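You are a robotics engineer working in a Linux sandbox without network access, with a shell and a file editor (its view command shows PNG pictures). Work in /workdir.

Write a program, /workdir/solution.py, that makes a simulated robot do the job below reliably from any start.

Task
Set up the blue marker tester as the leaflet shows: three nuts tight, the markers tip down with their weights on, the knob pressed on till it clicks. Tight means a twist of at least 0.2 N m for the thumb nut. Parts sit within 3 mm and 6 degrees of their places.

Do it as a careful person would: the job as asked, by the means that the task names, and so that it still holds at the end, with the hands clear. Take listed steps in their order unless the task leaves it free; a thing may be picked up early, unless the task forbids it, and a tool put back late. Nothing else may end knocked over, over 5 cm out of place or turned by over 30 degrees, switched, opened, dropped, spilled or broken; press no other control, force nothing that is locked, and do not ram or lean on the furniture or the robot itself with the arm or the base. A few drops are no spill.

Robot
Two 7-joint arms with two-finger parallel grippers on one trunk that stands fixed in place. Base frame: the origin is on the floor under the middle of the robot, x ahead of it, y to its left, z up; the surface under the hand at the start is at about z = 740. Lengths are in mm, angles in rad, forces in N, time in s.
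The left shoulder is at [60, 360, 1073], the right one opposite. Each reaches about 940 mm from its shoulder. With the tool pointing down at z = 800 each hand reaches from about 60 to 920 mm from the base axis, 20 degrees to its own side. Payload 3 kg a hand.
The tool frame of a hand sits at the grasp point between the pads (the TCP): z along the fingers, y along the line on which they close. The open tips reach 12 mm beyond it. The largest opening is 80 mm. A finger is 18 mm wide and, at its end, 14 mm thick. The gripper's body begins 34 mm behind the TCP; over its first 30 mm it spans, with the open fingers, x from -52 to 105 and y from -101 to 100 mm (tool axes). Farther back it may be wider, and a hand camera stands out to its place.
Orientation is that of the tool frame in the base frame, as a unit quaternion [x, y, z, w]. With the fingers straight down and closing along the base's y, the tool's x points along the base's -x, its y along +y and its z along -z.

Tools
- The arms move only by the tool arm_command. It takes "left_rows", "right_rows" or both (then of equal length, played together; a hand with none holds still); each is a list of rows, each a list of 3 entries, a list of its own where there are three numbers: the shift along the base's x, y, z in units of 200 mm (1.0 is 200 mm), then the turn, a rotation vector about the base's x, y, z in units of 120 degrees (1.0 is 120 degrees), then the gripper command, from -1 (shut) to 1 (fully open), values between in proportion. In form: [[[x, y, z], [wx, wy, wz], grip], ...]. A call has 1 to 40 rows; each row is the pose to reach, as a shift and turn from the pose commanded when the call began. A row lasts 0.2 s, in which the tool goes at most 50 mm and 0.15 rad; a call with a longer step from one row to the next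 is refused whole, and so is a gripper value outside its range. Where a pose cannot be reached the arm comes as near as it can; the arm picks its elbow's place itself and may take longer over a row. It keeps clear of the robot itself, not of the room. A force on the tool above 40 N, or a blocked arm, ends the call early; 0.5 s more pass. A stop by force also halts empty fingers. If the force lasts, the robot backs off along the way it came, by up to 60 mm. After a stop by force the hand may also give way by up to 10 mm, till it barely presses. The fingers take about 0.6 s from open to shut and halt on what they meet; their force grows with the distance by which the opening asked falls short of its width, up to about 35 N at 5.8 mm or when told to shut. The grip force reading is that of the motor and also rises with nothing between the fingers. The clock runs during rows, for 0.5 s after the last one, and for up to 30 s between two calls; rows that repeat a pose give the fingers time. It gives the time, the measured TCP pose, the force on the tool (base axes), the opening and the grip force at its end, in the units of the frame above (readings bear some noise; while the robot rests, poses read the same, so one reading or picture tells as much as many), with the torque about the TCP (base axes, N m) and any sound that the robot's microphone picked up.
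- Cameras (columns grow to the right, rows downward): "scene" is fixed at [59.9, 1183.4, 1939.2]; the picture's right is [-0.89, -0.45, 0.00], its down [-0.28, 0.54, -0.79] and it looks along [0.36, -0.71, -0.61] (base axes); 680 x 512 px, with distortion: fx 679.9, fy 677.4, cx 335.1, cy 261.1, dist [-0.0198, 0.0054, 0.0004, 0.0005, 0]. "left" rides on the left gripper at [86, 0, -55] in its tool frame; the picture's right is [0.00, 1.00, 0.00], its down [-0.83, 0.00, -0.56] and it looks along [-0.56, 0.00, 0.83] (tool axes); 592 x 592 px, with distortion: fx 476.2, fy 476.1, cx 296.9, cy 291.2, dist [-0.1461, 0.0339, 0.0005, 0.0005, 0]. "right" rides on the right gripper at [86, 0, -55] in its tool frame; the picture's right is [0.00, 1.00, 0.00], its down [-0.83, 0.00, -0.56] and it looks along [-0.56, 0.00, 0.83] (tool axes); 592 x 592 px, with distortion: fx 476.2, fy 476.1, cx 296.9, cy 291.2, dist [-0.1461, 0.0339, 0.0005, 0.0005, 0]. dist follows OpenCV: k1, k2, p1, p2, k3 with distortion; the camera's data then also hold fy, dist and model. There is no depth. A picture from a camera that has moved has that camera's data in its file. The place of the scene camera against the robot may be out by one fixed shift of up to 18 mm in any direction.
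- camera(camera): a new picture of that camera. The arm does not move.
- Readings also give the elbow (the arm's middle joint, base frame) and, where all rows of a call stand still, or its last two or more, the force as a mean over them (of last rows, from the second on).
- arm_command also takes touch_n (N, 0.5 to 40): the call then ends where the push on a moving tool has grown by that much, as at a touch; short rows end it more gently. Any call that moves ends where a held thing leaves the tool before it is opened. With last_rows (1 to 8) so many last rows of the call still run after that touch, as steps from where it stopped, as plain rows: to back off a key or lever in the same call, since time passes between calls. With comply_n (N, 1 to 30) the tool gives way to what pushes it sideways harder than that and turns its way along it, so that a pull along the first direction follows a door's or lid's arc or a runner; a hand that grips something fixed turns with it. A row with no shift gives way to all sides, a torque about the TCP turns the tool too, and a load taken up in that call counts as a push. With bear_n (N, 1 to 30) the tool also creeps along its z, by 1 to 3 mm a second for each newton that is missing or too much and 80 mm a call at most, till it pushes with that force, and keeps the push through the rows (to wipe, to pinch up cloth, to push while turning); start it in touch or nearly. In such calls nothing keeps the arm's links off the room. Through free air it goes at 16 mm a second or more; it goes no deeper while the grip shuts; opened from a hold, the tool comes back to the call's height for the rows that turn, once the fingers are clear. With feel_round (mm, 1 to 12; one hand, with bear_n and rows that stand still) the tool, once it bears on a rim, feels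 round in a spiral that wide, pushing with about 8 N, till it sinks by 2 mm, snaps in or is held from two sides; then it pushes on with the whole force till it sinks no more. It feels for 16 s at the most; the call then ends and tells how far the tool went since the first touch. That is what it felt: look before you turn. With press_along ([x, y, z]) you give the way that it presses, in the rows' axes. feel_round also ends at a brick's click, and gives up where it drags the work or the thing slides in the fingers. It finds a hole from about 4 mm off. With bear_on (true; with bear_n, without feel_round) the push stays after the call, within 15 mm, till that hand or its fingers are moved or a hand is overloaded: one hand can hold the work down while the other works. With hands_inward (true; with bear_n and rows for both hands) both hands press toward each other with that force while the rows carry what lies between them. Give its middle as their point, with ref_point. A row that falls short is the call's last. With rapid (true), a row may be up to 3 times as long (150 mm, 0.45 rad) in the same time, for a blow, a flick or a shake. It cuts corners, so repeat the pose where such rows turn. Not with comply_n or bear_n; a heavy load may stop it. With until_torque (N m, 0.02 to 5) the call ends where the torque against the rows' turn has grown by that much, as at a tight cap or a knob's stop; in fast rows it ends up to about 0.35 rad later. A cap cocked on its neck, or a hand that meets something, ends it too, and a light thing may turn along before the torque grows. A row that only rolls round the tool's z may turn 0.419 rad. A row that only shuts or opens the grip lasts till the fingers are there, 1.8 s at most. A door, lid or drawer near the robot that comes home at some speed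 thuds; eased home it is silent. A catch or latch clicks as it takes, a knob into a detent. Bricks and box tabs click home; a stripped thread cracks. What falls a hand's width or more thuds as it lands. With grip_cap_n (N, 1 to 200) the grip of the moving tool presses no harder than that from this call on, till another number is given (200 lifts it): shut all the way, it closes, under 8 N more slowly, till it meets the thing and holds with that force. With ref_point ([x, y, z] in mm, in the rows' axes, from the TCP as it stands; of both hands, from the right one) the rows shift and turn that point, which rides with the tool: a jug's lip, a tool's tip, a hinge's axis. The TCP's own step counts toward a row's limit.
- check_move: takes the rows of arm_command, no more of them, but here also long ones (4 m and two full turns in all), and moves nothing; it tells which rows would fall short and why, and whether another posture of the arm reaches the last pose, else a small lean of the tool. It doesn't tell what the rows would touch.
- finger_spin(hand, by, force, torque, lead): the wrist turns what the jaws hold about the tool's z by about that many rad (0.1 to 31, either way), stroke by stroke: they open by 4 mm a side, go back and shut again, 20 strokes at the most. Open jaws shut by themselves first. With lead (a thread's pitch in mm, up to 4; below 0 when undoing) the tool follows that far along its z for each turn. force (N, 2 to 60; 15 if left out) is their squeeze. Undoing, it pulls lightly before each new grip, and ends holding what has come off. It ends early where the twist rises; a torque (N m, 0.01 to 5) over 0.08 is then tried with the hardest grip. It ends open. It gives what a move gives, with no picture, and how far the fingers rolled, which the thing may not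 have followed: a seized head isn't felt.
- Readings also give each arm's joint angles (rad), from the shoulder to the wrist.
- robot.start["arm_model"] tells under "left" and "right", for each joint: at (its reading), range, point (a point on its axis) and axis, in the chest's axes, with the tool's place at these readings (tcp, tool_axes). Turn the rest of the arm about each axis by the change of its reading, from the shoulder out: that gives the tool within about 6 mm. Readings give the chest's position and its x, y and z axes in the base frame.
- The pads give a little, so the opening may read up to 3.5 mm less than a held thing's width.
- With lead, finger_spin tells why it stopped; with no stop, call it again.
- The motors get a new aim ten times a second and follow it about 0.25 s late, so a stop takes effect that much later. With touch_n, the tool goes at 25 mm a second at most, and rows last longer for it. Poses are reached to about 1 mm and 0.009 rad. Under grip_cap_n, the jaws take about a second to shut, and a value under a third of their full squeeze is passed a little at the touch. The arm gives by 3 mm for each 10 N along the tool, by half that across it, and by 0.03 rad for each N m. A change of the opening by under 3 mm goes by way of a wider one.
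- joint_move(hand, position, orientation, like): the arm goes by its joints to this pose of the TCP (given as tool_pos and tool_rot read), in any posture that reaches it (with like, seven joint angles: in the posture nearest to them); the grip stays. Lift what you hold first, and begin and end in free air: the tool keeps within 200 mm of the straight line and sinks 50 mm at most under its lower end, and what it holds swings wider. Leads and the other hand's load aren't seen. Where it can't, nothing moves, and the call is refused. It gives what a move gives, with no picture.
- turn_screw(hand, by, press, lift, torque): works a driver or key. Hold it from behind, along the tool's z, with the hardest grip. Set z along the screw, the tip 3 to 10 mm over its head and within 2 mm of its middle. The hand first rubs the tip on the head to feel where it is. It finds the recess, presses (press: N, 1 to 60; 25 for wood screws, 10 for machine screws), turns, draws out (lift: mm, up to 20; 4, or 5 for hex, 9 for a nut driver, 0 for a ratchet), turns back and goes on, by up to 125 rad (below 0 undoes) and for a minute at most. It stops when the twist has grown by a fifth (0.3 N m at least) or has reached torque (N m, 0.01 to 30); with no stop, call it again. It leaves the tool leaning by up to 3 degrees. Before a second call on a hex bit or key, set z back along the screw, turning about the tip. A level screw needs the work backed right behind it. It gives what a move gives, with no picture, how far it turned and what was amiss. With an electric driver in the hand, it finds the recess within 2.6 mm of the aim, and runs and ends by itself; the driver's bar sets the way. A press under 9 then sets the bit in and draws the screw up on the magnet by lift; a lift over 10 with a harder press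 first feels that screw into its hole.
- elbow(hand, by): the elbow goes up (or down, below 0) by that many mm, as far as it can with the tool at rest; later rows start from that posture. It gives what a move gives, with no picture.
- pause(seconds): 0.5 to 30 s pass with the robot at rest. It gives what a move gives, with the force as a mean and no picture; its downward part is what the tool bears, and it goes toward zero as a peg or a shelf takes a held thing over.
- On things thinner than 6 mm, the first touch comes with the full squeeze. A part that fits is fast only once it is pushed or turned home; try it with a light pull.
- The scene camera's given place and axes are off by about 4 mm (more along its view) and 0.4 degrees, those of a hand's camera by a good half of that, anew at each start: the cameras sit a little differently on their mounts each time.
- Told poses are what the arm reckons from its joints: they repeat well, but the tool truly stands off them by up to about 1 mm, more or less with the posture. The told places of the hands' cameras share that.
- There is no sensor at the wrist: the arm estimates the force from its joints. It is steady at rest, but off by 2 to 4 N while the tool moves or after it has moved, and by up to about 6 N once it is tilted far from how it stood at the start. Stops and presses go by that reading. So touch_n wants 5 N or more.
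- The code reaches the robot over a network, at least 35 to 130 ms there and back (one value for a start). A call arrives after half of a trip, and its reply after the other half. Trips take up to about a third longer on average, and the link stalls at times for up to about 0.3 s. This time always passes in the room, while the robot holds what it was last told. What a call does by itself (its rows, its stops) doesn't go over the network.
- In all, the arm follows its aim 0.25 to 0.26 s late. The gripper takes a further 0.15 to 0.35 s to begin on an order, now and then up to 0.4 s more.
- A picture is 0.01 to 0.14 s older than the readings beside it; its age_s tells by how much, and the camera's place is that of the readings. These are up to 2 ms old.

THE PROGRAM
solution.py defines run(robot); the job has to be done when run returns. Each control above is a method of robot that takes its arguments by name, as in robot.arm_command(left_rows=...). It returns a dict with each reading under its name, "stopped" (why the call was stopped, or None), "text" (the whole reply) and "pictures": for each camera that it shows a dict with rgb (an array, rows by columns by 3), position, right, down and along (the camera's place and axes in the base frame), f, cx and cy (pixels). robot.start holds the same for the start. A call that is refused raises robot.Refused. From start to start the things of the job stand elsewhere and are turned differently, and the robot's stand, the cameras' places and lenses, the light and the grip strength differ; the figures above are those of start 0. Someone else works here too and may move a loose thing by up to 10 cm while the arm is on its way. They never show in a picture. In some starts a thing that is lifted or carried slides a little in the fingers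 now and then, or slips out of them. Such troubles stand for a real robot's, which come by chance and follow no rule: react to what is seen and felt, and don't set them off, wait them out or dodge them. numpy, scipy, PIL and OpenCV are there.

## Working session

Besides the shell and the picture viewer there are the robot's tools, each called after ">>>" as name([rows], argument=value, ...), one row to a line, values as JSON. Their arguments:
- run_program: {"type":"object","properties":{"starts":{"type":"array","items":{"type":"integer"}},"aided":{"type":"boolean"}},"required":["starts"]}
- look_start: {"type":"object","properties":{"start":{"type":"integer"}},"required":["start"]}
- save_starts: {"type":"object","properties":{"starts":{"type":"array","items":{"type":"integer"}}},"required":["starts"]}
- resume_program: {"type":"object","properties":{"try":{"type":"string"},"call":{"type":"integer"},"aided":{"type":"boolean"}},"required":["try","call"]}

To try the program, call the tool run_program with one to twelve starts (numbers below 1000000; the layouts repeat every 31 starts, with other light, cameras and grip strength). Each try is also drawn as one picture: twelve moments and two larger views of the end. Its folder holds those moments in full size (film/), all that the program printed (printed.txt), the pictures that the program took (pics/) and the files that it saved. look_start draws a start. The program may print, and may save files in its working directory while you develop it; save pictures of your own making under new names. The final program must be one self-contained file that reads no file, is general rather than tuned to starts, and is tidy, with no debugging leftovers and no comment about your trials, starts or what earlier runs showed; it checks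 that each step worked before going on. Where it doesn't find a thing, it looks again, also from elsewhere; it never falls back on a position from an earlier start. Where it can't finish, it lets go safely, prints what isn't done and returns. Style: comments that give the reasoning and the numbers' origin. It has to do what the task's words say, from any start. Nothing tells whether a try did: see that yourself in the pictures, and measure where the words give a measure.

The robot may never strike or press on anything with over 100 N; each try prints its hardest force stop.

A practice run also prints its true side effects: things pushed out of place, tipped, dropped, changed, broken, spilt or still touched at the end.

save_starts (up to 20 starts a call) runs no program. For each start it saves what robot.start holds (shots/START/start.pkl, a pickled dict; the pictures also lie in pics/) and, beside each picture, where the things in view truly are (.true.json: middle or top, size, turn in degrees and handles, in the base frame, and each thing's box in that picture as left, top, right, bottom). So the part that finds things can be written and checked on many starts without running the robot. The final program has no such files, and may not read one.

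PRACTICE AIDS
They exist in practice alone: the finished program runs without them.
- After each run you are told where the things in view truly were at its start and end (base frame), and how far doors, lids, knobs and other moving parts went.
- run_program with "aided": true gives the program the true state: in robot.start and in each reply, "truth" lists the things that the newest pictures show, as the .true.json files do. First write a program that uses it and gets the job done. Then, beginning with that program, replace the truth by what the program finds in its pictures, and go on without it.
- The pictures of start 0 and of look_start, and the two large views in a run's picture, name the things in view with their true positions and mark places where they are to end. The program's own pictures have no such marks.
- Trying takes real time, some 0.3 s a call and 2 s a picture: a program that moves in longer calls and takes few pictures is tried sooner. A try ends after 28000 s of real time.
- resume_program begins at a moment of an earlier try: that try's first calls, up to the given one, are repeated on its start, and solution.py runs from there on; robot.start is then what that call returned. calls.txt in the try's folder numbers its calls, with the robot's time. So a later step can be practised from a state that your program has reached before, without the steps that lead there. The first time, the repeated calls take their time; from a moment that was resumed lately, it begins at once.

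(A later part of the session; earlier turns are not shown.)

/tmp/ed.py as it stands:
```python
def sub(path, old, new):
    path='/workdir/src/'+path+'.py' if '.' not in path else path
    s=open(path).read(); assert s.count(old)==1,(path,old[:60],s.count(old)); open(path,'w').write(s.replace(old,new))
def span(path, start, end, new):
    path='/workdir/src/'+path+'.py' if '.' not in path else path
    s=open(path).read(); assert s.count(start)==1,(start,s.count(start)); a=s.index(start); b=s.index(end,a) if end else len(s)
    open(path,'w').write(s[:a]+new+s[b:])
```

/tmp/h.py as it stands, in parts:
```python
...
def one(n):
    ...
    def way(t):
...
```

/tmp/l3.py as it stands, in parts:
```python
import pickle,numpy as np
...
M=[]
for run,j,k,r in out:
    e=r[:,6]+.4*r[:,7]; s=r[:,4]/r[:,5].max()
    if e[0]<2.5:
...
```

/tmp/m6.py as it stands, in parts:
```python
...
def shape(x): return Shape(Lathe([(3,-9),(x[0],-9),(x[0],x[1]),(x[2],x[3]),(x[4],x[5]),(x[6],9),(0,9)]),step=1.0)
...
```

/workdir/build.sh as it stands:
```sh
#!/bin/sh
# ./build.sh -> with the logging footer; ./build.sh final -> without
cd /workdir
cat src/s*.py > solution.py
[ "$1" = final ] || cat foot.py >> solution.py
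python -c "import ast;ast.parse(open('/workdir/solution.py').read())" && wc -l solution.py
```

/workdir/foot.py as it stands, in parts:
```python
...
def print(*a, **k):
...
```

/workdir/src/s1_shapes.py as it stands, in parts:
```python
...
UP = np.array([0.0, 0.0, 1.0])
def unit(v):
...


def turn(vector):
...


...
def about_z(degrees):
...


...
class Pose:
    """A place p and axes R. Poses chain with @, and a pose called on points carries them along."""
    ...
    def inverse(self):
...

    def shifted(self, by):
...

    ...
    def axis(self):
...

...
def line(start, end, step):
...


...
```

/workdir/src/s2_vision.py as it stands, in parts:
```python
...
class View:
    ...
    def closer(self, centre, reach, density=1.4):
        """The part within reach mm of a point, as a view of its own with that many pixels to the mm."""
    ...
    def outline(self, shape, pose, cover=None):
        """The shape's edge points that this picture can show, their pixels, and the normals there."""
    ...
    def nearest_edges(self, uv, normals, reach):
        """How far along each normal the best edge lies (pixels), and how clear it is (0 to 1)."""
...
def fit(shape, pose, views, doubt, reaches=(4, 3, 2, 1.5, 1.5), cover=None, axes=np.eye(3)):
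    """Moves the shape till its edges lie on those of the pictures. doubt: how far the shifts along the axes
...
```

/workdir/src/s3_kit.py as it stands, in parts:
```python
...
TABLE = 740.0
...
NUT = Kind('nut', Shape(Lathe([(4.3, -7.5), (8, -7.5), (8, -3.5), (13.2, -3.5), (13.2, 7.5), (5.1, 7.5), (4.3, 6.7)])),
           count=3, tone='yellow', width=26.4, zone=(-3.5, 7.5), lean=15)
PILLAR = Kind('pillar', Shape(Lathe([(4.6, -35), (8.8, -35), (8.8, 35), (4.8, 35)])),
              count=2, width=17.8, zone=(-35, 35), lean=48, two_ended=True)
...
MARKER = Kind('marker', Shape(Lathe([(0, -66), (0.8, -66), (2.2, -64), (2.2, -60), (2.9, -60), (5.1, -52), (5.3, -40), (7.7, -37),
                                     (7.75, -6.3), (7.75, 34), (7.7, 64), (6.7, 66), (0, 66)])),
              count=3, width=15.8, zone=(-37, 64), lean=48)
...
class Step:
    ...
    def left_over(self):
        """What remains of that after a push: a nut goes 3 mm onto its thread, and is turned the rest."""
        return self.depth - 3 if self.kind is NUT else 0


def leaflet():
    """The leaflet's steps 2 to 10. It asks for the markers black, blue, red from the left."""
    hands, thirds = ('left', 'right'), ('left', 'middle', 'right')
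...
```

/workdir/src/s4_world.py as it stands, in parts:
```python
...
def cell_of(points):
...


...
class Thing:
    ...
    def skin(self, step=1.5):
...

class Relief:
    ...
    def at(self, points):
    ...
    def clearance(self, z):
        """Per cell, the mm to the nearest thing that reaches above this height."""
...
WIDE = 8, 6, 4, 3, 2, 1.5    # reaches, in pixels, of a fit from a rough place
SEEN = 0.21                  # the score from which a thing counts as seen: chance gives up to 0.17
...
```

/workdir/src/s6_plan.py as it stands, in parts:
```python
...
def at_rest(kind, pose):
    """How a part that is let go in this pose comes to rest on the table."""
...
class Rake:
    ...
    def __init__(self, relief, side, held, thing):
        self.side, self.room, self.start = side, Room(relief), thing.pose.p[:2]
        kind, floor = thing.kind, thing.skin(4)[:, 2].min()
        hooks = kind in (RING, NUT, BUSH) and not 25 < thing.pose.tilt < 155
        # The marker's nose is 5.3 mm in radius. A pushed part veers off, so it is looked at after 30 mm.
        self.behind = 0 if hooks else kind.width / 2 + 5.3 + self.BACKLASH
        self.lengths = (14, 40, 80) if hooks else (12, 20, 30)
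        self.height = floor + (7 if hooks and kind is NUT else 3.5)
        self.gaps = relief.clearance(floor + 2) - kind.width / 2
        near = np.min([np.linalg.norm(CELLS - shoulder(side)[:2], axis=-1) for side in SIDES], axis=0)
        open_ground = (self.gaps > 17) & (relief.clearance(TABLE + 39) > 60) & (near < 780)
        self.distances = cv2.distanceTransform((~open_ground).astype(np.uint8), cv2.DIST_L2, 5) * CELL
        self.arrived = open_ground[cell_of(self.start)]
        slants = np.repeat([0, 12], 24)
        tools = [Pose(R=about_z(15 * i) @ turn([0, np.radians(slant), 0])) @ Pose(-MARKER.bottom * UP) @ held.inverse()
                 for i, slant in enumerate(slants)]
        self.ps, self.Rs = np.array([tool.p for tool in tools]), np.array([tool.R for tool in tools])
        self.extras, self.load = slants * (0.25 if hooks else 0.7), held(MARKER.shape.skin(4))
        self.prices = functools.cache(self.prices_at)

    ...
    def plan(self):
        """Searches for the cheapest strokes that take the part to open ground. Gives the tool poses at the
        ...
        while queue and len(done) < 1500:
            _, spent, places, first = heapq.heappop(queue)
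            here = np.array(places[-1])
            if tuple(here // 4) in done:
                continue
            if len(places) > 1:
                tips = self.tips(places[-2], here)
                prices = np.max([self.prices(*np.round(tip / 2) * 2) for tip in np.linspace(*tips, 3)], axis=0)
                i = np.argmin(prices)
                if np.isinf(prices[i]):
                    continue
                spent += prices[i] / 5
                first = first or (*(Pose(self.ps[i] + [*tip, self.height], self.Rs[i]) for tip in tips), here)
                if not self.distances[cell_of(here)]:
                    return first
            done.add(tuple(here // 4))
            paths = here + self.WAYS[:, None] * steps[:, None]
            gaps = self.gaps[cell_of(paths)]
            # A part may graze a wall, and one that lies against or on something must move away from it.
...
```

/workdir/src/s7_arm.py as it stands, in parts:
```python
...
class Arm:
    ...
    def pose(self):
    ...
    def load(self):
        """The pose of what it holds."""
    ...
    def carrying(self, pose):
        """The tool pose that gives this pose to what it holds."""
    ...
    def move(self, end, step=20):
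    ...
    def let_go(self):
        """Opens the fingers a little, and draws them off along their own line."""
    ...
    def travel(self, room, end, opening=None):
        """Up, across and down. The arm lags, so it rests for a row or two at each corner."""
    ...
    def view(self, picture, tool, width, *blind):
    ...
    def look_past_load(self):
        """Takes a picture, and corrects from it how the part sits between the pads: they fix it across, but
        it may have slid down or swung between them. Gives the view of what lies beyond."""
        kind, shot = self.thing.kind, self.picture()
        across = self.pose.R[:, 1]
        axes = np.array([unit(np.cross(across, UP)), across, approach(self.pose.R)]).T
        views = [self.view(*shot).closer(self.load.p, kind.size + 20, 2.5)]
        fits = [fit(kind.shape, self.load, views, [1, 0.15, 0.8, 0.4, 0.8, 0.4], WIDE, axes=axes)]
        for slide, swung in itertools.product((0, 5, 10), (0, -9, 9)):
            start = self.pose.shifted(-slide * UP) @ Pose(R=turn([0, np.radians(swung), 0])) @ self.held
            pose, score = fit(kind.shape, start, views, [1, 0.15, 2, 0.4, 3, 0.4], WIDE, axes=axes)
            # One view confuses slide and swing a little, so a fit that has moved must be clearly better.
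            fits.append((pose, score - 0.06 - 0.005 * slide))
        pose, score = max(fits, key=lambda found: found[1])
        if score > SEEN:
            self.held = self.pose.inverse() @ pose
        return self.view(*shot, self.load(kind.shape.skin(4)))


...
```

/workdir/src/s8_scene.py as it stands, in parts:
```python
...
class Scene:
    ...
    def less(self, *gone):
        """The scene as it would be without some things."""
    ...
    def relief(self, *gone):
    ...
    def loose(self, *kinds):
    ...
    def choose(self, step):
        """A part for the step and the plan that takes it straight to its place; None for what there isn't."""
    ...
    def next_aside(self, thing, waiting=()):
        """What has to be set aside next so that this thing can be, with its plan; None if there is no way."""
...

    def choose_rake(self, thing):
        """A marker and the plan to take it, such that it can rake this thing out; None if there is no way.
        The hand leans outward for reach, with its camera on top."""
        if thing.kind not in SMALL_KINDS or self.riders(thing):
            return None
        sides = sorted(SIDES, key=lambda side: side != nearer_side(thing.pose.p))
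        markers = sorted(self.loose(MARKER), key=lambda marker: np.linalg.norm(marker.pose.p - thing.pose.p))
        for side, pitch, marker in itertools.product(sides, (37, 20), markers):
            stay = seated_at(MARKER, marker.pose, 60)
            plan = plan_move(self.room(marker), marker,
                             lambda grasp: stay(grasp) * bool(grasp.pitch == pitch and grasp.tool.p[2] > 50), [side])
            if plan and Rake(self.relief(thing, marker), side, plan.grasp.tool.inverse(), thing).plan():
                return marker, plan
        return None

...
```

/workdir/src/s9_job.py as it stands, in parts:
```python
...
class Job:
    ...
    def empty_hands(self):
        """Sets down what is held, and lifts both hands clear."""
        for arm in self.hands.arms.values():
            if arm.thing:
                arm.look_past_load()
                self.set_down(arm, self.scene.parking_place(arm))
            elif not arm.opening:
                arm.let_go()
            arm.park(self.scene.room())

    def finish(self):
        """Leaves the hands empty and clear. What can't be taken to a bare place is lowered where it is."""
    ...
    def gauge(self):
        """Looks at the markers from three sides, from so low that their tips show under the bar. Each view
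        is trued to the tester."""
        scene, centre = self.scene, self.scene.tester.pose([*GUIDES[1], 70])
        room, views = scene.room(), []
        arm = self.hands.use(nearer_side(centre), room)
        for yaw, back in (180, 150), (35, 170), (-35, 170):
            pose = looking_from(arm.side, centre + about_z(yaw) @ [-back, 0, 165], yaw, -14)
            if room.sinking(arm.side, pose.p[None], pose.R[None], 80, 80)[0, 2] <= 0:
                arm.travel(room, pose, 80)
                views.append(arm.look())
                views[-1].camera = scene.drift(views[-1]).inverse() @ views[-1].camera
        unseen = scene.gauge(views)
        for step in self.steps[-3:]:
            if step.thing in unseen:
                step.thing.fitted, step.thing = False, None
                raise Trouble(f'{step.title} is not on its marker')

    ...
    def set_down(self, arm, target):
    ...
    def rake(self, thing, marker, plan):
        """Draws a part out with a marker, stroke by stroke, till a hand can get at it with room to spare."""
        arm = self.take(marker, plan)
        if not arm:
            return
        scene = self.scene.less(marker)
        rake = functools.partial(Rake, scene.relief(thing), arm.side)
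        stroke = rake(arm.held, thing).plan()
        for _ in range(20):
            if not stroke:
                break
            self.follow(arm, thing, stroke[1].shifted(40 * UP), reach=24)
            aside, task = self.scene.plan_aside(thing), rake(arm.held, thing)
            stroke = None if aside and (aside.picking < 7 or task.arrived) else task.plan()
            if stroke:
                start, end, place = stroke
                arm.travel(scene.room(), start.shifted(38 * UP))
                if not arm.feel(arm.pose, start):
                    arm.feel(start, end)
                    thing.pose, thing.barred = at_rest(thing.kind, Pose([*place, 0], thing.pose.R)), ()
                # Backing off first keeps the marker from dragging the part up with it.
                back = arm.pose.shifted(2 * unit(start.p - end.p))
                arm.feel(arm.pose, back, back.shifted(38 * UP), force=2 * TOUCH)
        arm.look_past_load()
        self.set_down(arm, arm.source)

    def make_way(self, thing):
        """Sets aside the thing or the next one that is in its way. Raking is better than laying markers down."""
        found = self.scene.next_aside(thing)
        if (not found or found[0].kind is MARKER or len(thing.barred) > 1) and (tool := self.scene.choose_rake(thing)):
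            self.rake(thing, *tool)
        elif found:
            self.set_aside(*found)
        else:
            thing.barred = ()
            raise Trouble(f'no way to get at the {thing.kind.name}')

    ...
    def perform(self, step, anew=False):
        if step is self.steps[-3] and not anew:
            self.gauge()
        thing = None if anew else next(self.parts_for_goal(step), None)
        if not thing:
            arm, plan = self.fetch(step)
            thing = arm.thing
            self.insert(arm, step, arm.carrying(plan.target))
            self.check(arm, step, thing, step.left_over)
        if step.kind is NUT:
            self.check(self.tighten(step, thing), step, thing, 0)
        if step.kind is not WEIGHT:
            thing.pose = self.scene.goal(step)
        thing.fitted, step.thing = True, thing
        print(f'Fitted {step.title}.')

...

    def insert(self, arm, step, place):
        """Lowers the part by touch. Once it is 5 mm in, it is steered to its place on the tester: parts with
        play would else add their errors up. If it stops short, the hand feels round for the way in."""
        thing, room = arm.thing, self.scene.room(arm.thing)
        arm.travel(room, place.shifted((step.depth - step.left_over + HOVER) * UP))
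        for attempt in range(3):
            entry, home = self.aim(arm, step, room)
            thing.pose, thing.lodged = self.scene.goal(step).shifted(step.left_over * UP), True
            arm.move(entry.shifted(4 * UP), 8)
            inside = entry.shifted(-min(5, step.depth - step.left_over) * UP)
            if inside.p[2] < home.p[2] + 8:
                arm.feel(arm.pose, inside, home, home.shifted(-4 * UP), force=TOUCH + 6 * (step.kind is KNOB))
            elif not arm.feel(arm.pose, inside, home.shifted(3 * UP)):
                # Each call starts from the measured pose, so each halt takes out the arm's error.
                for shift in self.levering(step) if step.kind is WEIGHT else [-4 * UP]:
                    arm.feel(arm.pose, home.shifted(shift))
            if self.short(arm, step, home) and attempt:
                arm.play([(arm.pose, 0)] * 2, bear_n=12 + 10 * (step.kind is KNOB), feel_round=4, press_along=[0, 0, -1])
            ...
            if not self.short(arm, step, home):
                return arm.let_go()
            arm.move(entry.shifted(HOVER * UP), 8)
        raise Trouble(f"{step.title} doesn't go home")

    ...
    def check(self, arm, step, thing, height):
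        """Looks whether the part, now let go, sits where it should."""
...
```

```bash
cd /workdir; sed -i 's|s=r\[:,4\]/r\[:,5\].max()|s=np.minimum(r[:,3],r[:,4]/r[:,5].max())|' /tmp/l3.py; python /tmp/l3.py;  sed -i 's|s=np.minimum(r\[:,3\],r\[:,4\]/r\[:,5\].max())|s=(r[:,3]+r[:,4]/r[:,5].max())/2|' /tmp/l3.py; python /tmp/l3.py; python - <<'EOF'
import pickle,numpy as np
np.set_printoptions(precision=2,suppress=True,linewidth=200)
for run,j,k,r in pickle.load(open('/tmp/l1.pkl','rb')):
    if (run,j)==('start0',38): print(r)
EOF
```

```text
moved start15 28 marker kept e6.9 s0.50 best e1.5 s0.54 slide10 chosen e2.0
moved start15 32 marker kept e2.6 s0.56 best e0.9 s0.54 slide5 chosen e2.6
0.00 start0 #38 pillar kept 0.34 alt 0.40 sl0 sw9 e8.5
0.10 start25 #20 marker kept 0.56 alt 0.55 sl5 sw0 e4.4
0.12 start0 #54 bush kept 0.55 alt 0.48 sl0 sw-9 e4.1
0.15 start14 #15 marker kept 0.54 alt 0.48 sl5 sw0 e4.3
0.16 start25 #27 marker kept 0.55 alt 0.47 sl5 sw0 e4.4
0.17 start15 #100 bush kept 0.47 alt 0.36 sl0 sw9 e4.1
0.18 start1 #71 marker kept 0.52 alt 0.43 sl5 sw0 e4.1
0.19 start1 #65 marker kept 0.47 alt 0.37 sl5 sw0 e4.6
0.19 start3 #85 marker kept 0.37 alt 0.27 sl5 sw0 e5.3
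0.19 start0 #41 bar kept 0.48 alt 0.38 sl5 sw-9 e4.2
moved start15 28 marker kept e6.9 s0.58 best e1.5 s0.60 slide10 chosen e2.0
moved start15 32 marker kept e2.6 s0.62 best e0.9 s0.57 slide5 chosen e2.6
-0.00 start0 #38 pillar kept 0.37 alt 0.44 sl0 sw9 e8.5
0.12 start25 #20 marker kept 0.59 alt 0.55 sl5 sw0 e4.4
0.13 start0 #54 bush kept 0.57 alt 0.50 sl0 sw-9 e4.1
0.15 start14 #15 marker kept 0.56 alt 0.49 sl5 sw0 e4.3
0.17 start0 #35 pillar kept 0.53 alt 0.42 sl0 sw9 e7.2
0.17 start15 #100 bush kept 0.49 alt 0.38 sl0 sw9 e4.1
0.17 start1 #71 marker kept 0.54 alt 0.46 sl5 sw0 e4.1
0.18 start25 #27 marker kept 0.60 alt 0.50 sl5 sw0 e4.4
0.20 start12 #13 marker kept 0.56 alt 0.46 sl10 sw-9 e17.8
0.20 start3 #85 marker kept 0.41 alt 0.29 sl5 sw0 e5.3
[[ 0.    0.    1.    0.4  30.24 73.    0.77  0.8 ]
 [ 0.    0.    0.    0.48 33.96 71.    0.64  0.18]
 [ 0.   -9.    0.    0.28 26.42 79.    4.86  5.97]
 [ 0.    9.    0.    0.47 35.15 71.    5.13  8.44]
 [ 5.    0.    0.    0.54 32.96 72.    0.71  0.54]
 [ 5.   -9.    0.    0.33 28.96 84.    4.88  7.25]
 [ 5.    9.    0.    0.33 25.83 75.    7.15  8.13]
 [10.    0.    0.    0.15 15.2  88.    8.92  0.08]
 [10.   -9.    0.    0.32 30.82 88.    8.98  8.93]
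 [10.    9.    0.    0.28 23.04 79.   11.48  8.07]]
```

```bash
cd /workdir; cat > /tmp/e4.py <<'EOF'
import sys; sys.path.insert(0,'/tmp')
from ed import *
open('/workdir/src/s2_vision.py','a').write('''

def borne_out(shape, pose, view):
    """For each patch of 4 pixels that the shape's edges cross, how well the picture shows an edge there.
    Unlike a fit's score, this doesn't count it many times if several rims fall on one line."""
    _, uv, normals = view.outline(shape, pose)
    if len(uv) < 8:
        return np.zeros(1)
    gap, clear = view.nearest_edges(uv, normals, 1.5)
    patches = np.unique(uv // 4, axis=0, return_inverse=True)[1].ravel()
    best = np.zeros(patches.max() + 1)
    np.maximum.at(best, patches, clear * np.exp(-gap ** 2))
    return best
''')
span('s7_arm', "        views = [self.view(*shot).closer(self.load.p", "        return self.view(*shot, self.load(", '''        view = self.view(*shot).closer(self.load.p, kind.size + 20, 2.5)
        poses, prices = [fit(kind.shape, self.load, [view], [1, 0.15, 0.8, 0.4, 0.8, 0.4], WIDE, axes=axes)[0]], [0]
        for slide, swung in itertools.product((0, 5, 10), (0, -9, 9)):
            start = self.pose.shifted(-slide * UP) @ Pose(R=turn([0, np.radians(swung), 0])) @ self.held
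            poses.append(fit(kind.shape, start, [view], [1, 0.15, 2, 0.4, 3, 0.4], WIDE, axes=axes)[0])
            # One view confuses slide and swing a little, so a fit that has moved must be clearly better.
            prices.append(0.06 + 0.005 * slide + 0.004 * abs(swung))
        proofs = [borne_out(kind.shape, pose, view) for pose in poses]
        scores = np.array([proof.sum() for proof in proofs]) / max(map(len, proofs)) - prices
        if scores.max() > SEEN:
            self.held = self.pose.inverse() @ poses[np.argmax(scores)]
''')
# rake: more slant, borrowed markers
sub('s6_plan', '''        slants = np.repeat([0, 12], 24)
        tools = [Pose(R=about_z(15 * i) @ turn([0, np.radians(slant), 0])) @ Pose(-MARKER.bottom * UP) @ held.inverse()
                 for i, slant in enumerate(slants)]
''', '''        slants = np.repeat([0, 12, 24], 24)
        markers = [Pose(R=about_z(15 * i) @ turn([0, np.radians(slant), 0])) for i, slant in enumerate(slants)]
        tools = [marker @ Pose(-MARKER.bottom * UP) @ held.inverse() for marker in markers]
        self.overhangs = np.array([marker.axis[:2] for marker in markers]) * (thing.skin(4)[:, 2].max() - self.height)
''')
sub('s6_plan', '''                i = np.argmin(prices)
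                if np.isinf(prices[i]):
''', '''                # A marker that leans far over the part would come down on top of it.
                prices[self.overhangs @ unit(here - places[-2]) > 7] = np.inf
                i = np.argmin(prices)
                if np.isinf(prices[i]):
''')
sub('s8_scene', "    def choose_rake(self, thing):\n        \"\"\"A marker and", "    def choose_rake(self, thing, markers):\n        \"\"\"One of the markers and")
sub('s8_scene', "sorted(self.loose(MARKER), key=lambda marker: np.linalg.norm(marker.pose.p - thing.pose.p))", "sorted(markers, key=lambda marker: np.linalg.norm(marker.pose.p - thing.pose.p))")
sub('s9_job', '''        scene = self.scene.less(marker)
        rake = functools''', '''        scene, lender = self.scene.less(marker), next((step for step in self.steps if step.thing is marker), None)
        if lender:
            lender.undo()
        rake = functools''')
sub('s9_job', '''        arm.look_past_load()
        self.set_down(arm, arm.source)
''', '''        arm.look_past_load()
        if lender:
            self.insert(arm, lender, arm.source)
            self.perform(lender)
        else:
            self.set_down(arm, arm.source)
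''')
sub('s9_job', '''        """Sets aside the thing or the next one that is in its way. Raking is better than laying markers down."""
        found = self.scene.next_aside(thing)
        if (not found or found[0].kind is MARKER or len(thing.barred) > 1) and (tool := self.scene.choose_rake(thing)):
''', '''        """Sets aside the thing or the next one that is in its way. Raking is better than laying markers down.
        If all of these are fitted, one that bears no weight yet is borrowed."""
        found = self.scene.next_aside(thing)
        markers = self.scene.loose(MARKER) or [
            step.thing for step, load in zip(self.steps[-6:-3], self.steps[-3:]) if step.thing and not load.thing]
        if (not found or found[0].kind is MARKER or len(thing.barred) > 1) and (tool := self.scene.choose_rake(thing, markers)):
''')
sub('s9_job', '''            self.insert(arm, step, arm.carrying(plan.target))
            self.check(arm, step, thing, step.left_over)
''', '''            self.insert(arm, step, plan.target)
''')
sub('s9_job', "    def insert(self, arm, step, place):", "    def insert(self, arm, step, target):")
sub('s9_job', "arm.travel(room, place.shifted((step.depth", "arm.travel(room, arm.carrying(target).shifted((step.depth")
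sub('s9_job', '''                return arm.let_go()
            arm.move(entry''', '''                arm.let_go()
                return self.check(arm, step, thing, step.left_over)
            arm.move(entry''')
sub('s9_job', '''                step.thing.fitted, step.thing = False, None
                raise''', '''                step.undo()
                raise''')
sub('s9_job', '''                step.thing.fitted, step.thing = False, None
                self.perform''', '''                step.undo()
                self.perform''')
sub('s3_kit', '''        return self.depth - 3 if self.kind is NUT else 0
''', '''        return self.depth - 3 if self.kind is NUT else 0

    def undo(self):
        self.thing.fitted, self.thing = False, None
''')
EOF
python /tmp/e4.py; ./build.sh; cat /tmp/h.py; grep -n "choose_rake" -r src /tmp/*.py | cut -c1-120
```

```text
2365 solution.py
import sys; sys.path.insert(0,'/workdir')
from dev import *
W=pickle.load(open('/workdir/worlds.pkl','rb'))
def world(n):
    sc=Scene(); sc.things=[Thing(globals()[k.upper()],Pose(p,R),c) for k,p,R,c in W[n][0]]; sc.ground=W[n][1]; sc.tester=sc.things[0]; sc.tester.fitted=True
    if n==18:
        t=[t for t in sc.things if t.kind is WEIGHT and t.pose.tilt>80][0]; t.pose=Pose([539,-134,754])
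    if n==0: sc.things.append(Thing(MARKER,Pose([819,166,820]),'red'))
    return sc
def one(n):
    sc=world(n); s=[f'{n}:']; t0=time.time(); steps=leaflet()
    def way(t):
        f=sc.next_aside(t)
        if not f or f[0].kind is MARKER:
            t1=time.time(); r=sc.choose_rake(t)
            if r:
                m,p=r; s.append(f'<{t.kind.name} {t.pose.p[:2].round()} {p.side[0]}{p.grasp.pitch}/{p.price:.0f} {time.time()-t1:.0f}s')
                for k in range(20):
                    a=sc.plan_aside(t)
                    rk=Rake(sc.relief(t,m),p.side,p.grasp.tool.inverse(),t)
                    if a and (a.picking<7 or rk.arrived): break
                    st=rk.plan()
                    if not st: s.append('STUCK'); return False
                    t.pose=at_rest(t.kind,Pose([*st[2],0],t.pose.R)); s.append(f'{st[2][0]:.0f},{st[2][1]:.0f}@{180-st[0].tilt:.0f}')
                s.append(f'{time.time()-t1:.0f}s>'); return True
        if not f: s.append(f'[X {t.kind.name} {t.pose.p.round()} T{t.pose.tilt:.0f}]'); return False
        o,p=f; pose=p.target
        o.pose=at_rest(o.kind,pose); o.moves+=1
        s.append(f'R{o.kind.name}:{p.side[0]}{p.grasp.pitch}/{p.price:.0f}'); return True
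    for t in sc.urgent(steps):
        m=t.moves
        for _ in range(10):
            if t.moves==m and not way(t): break
    s.append(f'|{time.time()-t0:.0f}s|')
    for st in steps:
        for _ in range(14):
            t,p=sc.choose(st)
            if p or not way(t): break
        if p and p.price>9: s.append(f'{st.kind.name}:{p.side[0]}{p.grasp.pitch}/{p.price:.0f}')
        if not p: s.append(f'FAIL {st.title}')
        t.pose=sc.goal(st)
        if st.kind is NUT:
            side,start,deg=plan_strokes(sc.room(t),t.pose); s.append(f'({side and side[0]}{deg:.0f}/{start and 180-start.tilt:.0f})')
        t.fitted=True
    print(*s,f'{time.time()-t0:.0f}s',flush=True)
if __name__=='__main__':
    for k in MOVABLE: grasps(k)
    from multiprocessing import Pool
    cv2.setNumThreads(1)
    Pool(2).map(one,list(map(int,sys.argv[1:])) or range(31),1)
src/s8_scene.py:229:    def choose_rake(self, thing, markers):
src/s9_job.py:229:        if (not found or found[0].kind is MARKER or len(thing.barred) > 1) and (tool := self.scene.cho
/tmp/e4.py:45:sub('s8_scene', "    def choose_rake(self, thing):\n        \"\"\"A marker and", "    def choose_rake(self
/tmp/e4.py:63:        if (not found or found[0].kind is MARKER or len(thing.barred) > 1) and (tool := self.scene.choose_
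/tmp/e4.py:69:        if (not found or found[0].kind is MARKER or len(thing.barred) > 1) and (tool := self.scene.choose_
/tmp/h.py:15:            t1=time.time(); r=sc.choose_rake(t)
```

```bash
cd /workdir; export OMP_NUM_THREADS=1; python - <<'EOF'
s=open('/tmp/h.py').read()
s=s.replace("def one(n):\n","def one(n):\n    n,seed=n if isinstance(n,tuple) else (n,None); rng=np.random.default_rng([n,seed or 0]); when=rng.integers(18) if seed else -1\n")
s=s.replace("r=sc.choose_rake(t)","r=sc.choose_rake(t,sc.loose(MARKER) or [a.thing for a,b in zip(steps[-6:-3],steps[-3:]) if a.thing and not b.thing])")
s=s.replace("""    for st in steps:
""","""    for k,st in enumerate(steps):
        if n==9 and not seed and k==17: t=sc.choose(st)[0]; s.append(f'{t.pose.p}'); t.pose=Pose([950,144,754])
        if k==when and st.kind not in (MARKER,PILLAR):
            t=sc.choose(st)[0]; cl=sc.relief(t).clearance(TABLE+1)
            for _ in range(50):
                q=at_rest(t.kind,t.pose.shifted(about_z(rng.uniform(0,360))[:,0]*rng.uniform(50,100)))
                if cl[cell_of(q(t.kind.shape.skin(4)))].min()>4 and q.p[0]>410: s.append(f'MOVE {t.kind.name} {t.pose.p[:2].round()}>{q.p[:2].round()}'); t.pose=q; break
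""").replace("t.fitted=True\n","t.fitted=True; st.thing=t\n")
s=s.replace("list(map(int,sys.argv[1:])) or range(31),1)","[(n,s) for s in range(1,9) for n in range(31)] if sys.argv[1:]==['mc'] else list(map(int,sys.argv[1:])) or range(31),1)")
open('/tmp/h.py','w').write(s)
EOF
time python /tmp/h.py 9 4 12 25 | cut -c1-700
```

```text
4: <ring [939. 262.] l37/8 0s 882,319@49 813,359@37 1s> Rring:l0/3 Rbar:r0/2 |8s| (l90/0) (l225/0) (r225/0) 13s
9: Rring:r0/2 Rbar:l0/3 |14s| (l90/0) (l225/0) (r225/0) Rbush:r-42/12 [757.52 250.84 754.  ] <weight [950. 144.] l37/17 0s 935,170@49 906,178@49 1s> Rweight:l-31/7 23s
12: <weight [845.  75.] l37/8 0s 836,84@37 806,84@37 776,84@37 746,84@37 716,84@37 686,84@37 16s> Rweight:l-3/3 |39s| (l90/0) (l225/0) Rnut:l6/1 (r225/0) Rbush:l90/20 Rbush:r-42/11 51s
25: Rbush:r0/0 Rbush:r-31/5 Rbar:r0/2 <nut [897.  80.] l37/10 0s 869,108@37 812,164@37 2s> Rnut:l-6/3 <weight [ 863. -303.] r37/8 0s 863,-333@37 856,-362@37 827,-369@37 797,-369@37 767,-369@37 738,-377@37 712,-392@37 683,-400@37 10s> Rweight:r-108/26 |33s| Rring:l-6/3 (r90/0) (r225/0) (r225/0) Rweight:l6/0 Rweight:r-42/12 43s
real	1m7.126s
user	2m9.441s
sys	0m0.272s
```

```bash
cd /workdir; export OMP_NUM_THREADS=1; cp -r src bak/src_0520; cp /tmp/h.py /tmp/hmc.py; sed -i 's/Pool(2)/Pool(1)/' /tmp/hmc.py; (nice -n 19 nohup python /tmp/hmc.py mc > /tmp/mc.txt 2>&1 &) ; ./build.sh
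```

```text
2365 solution.py
```

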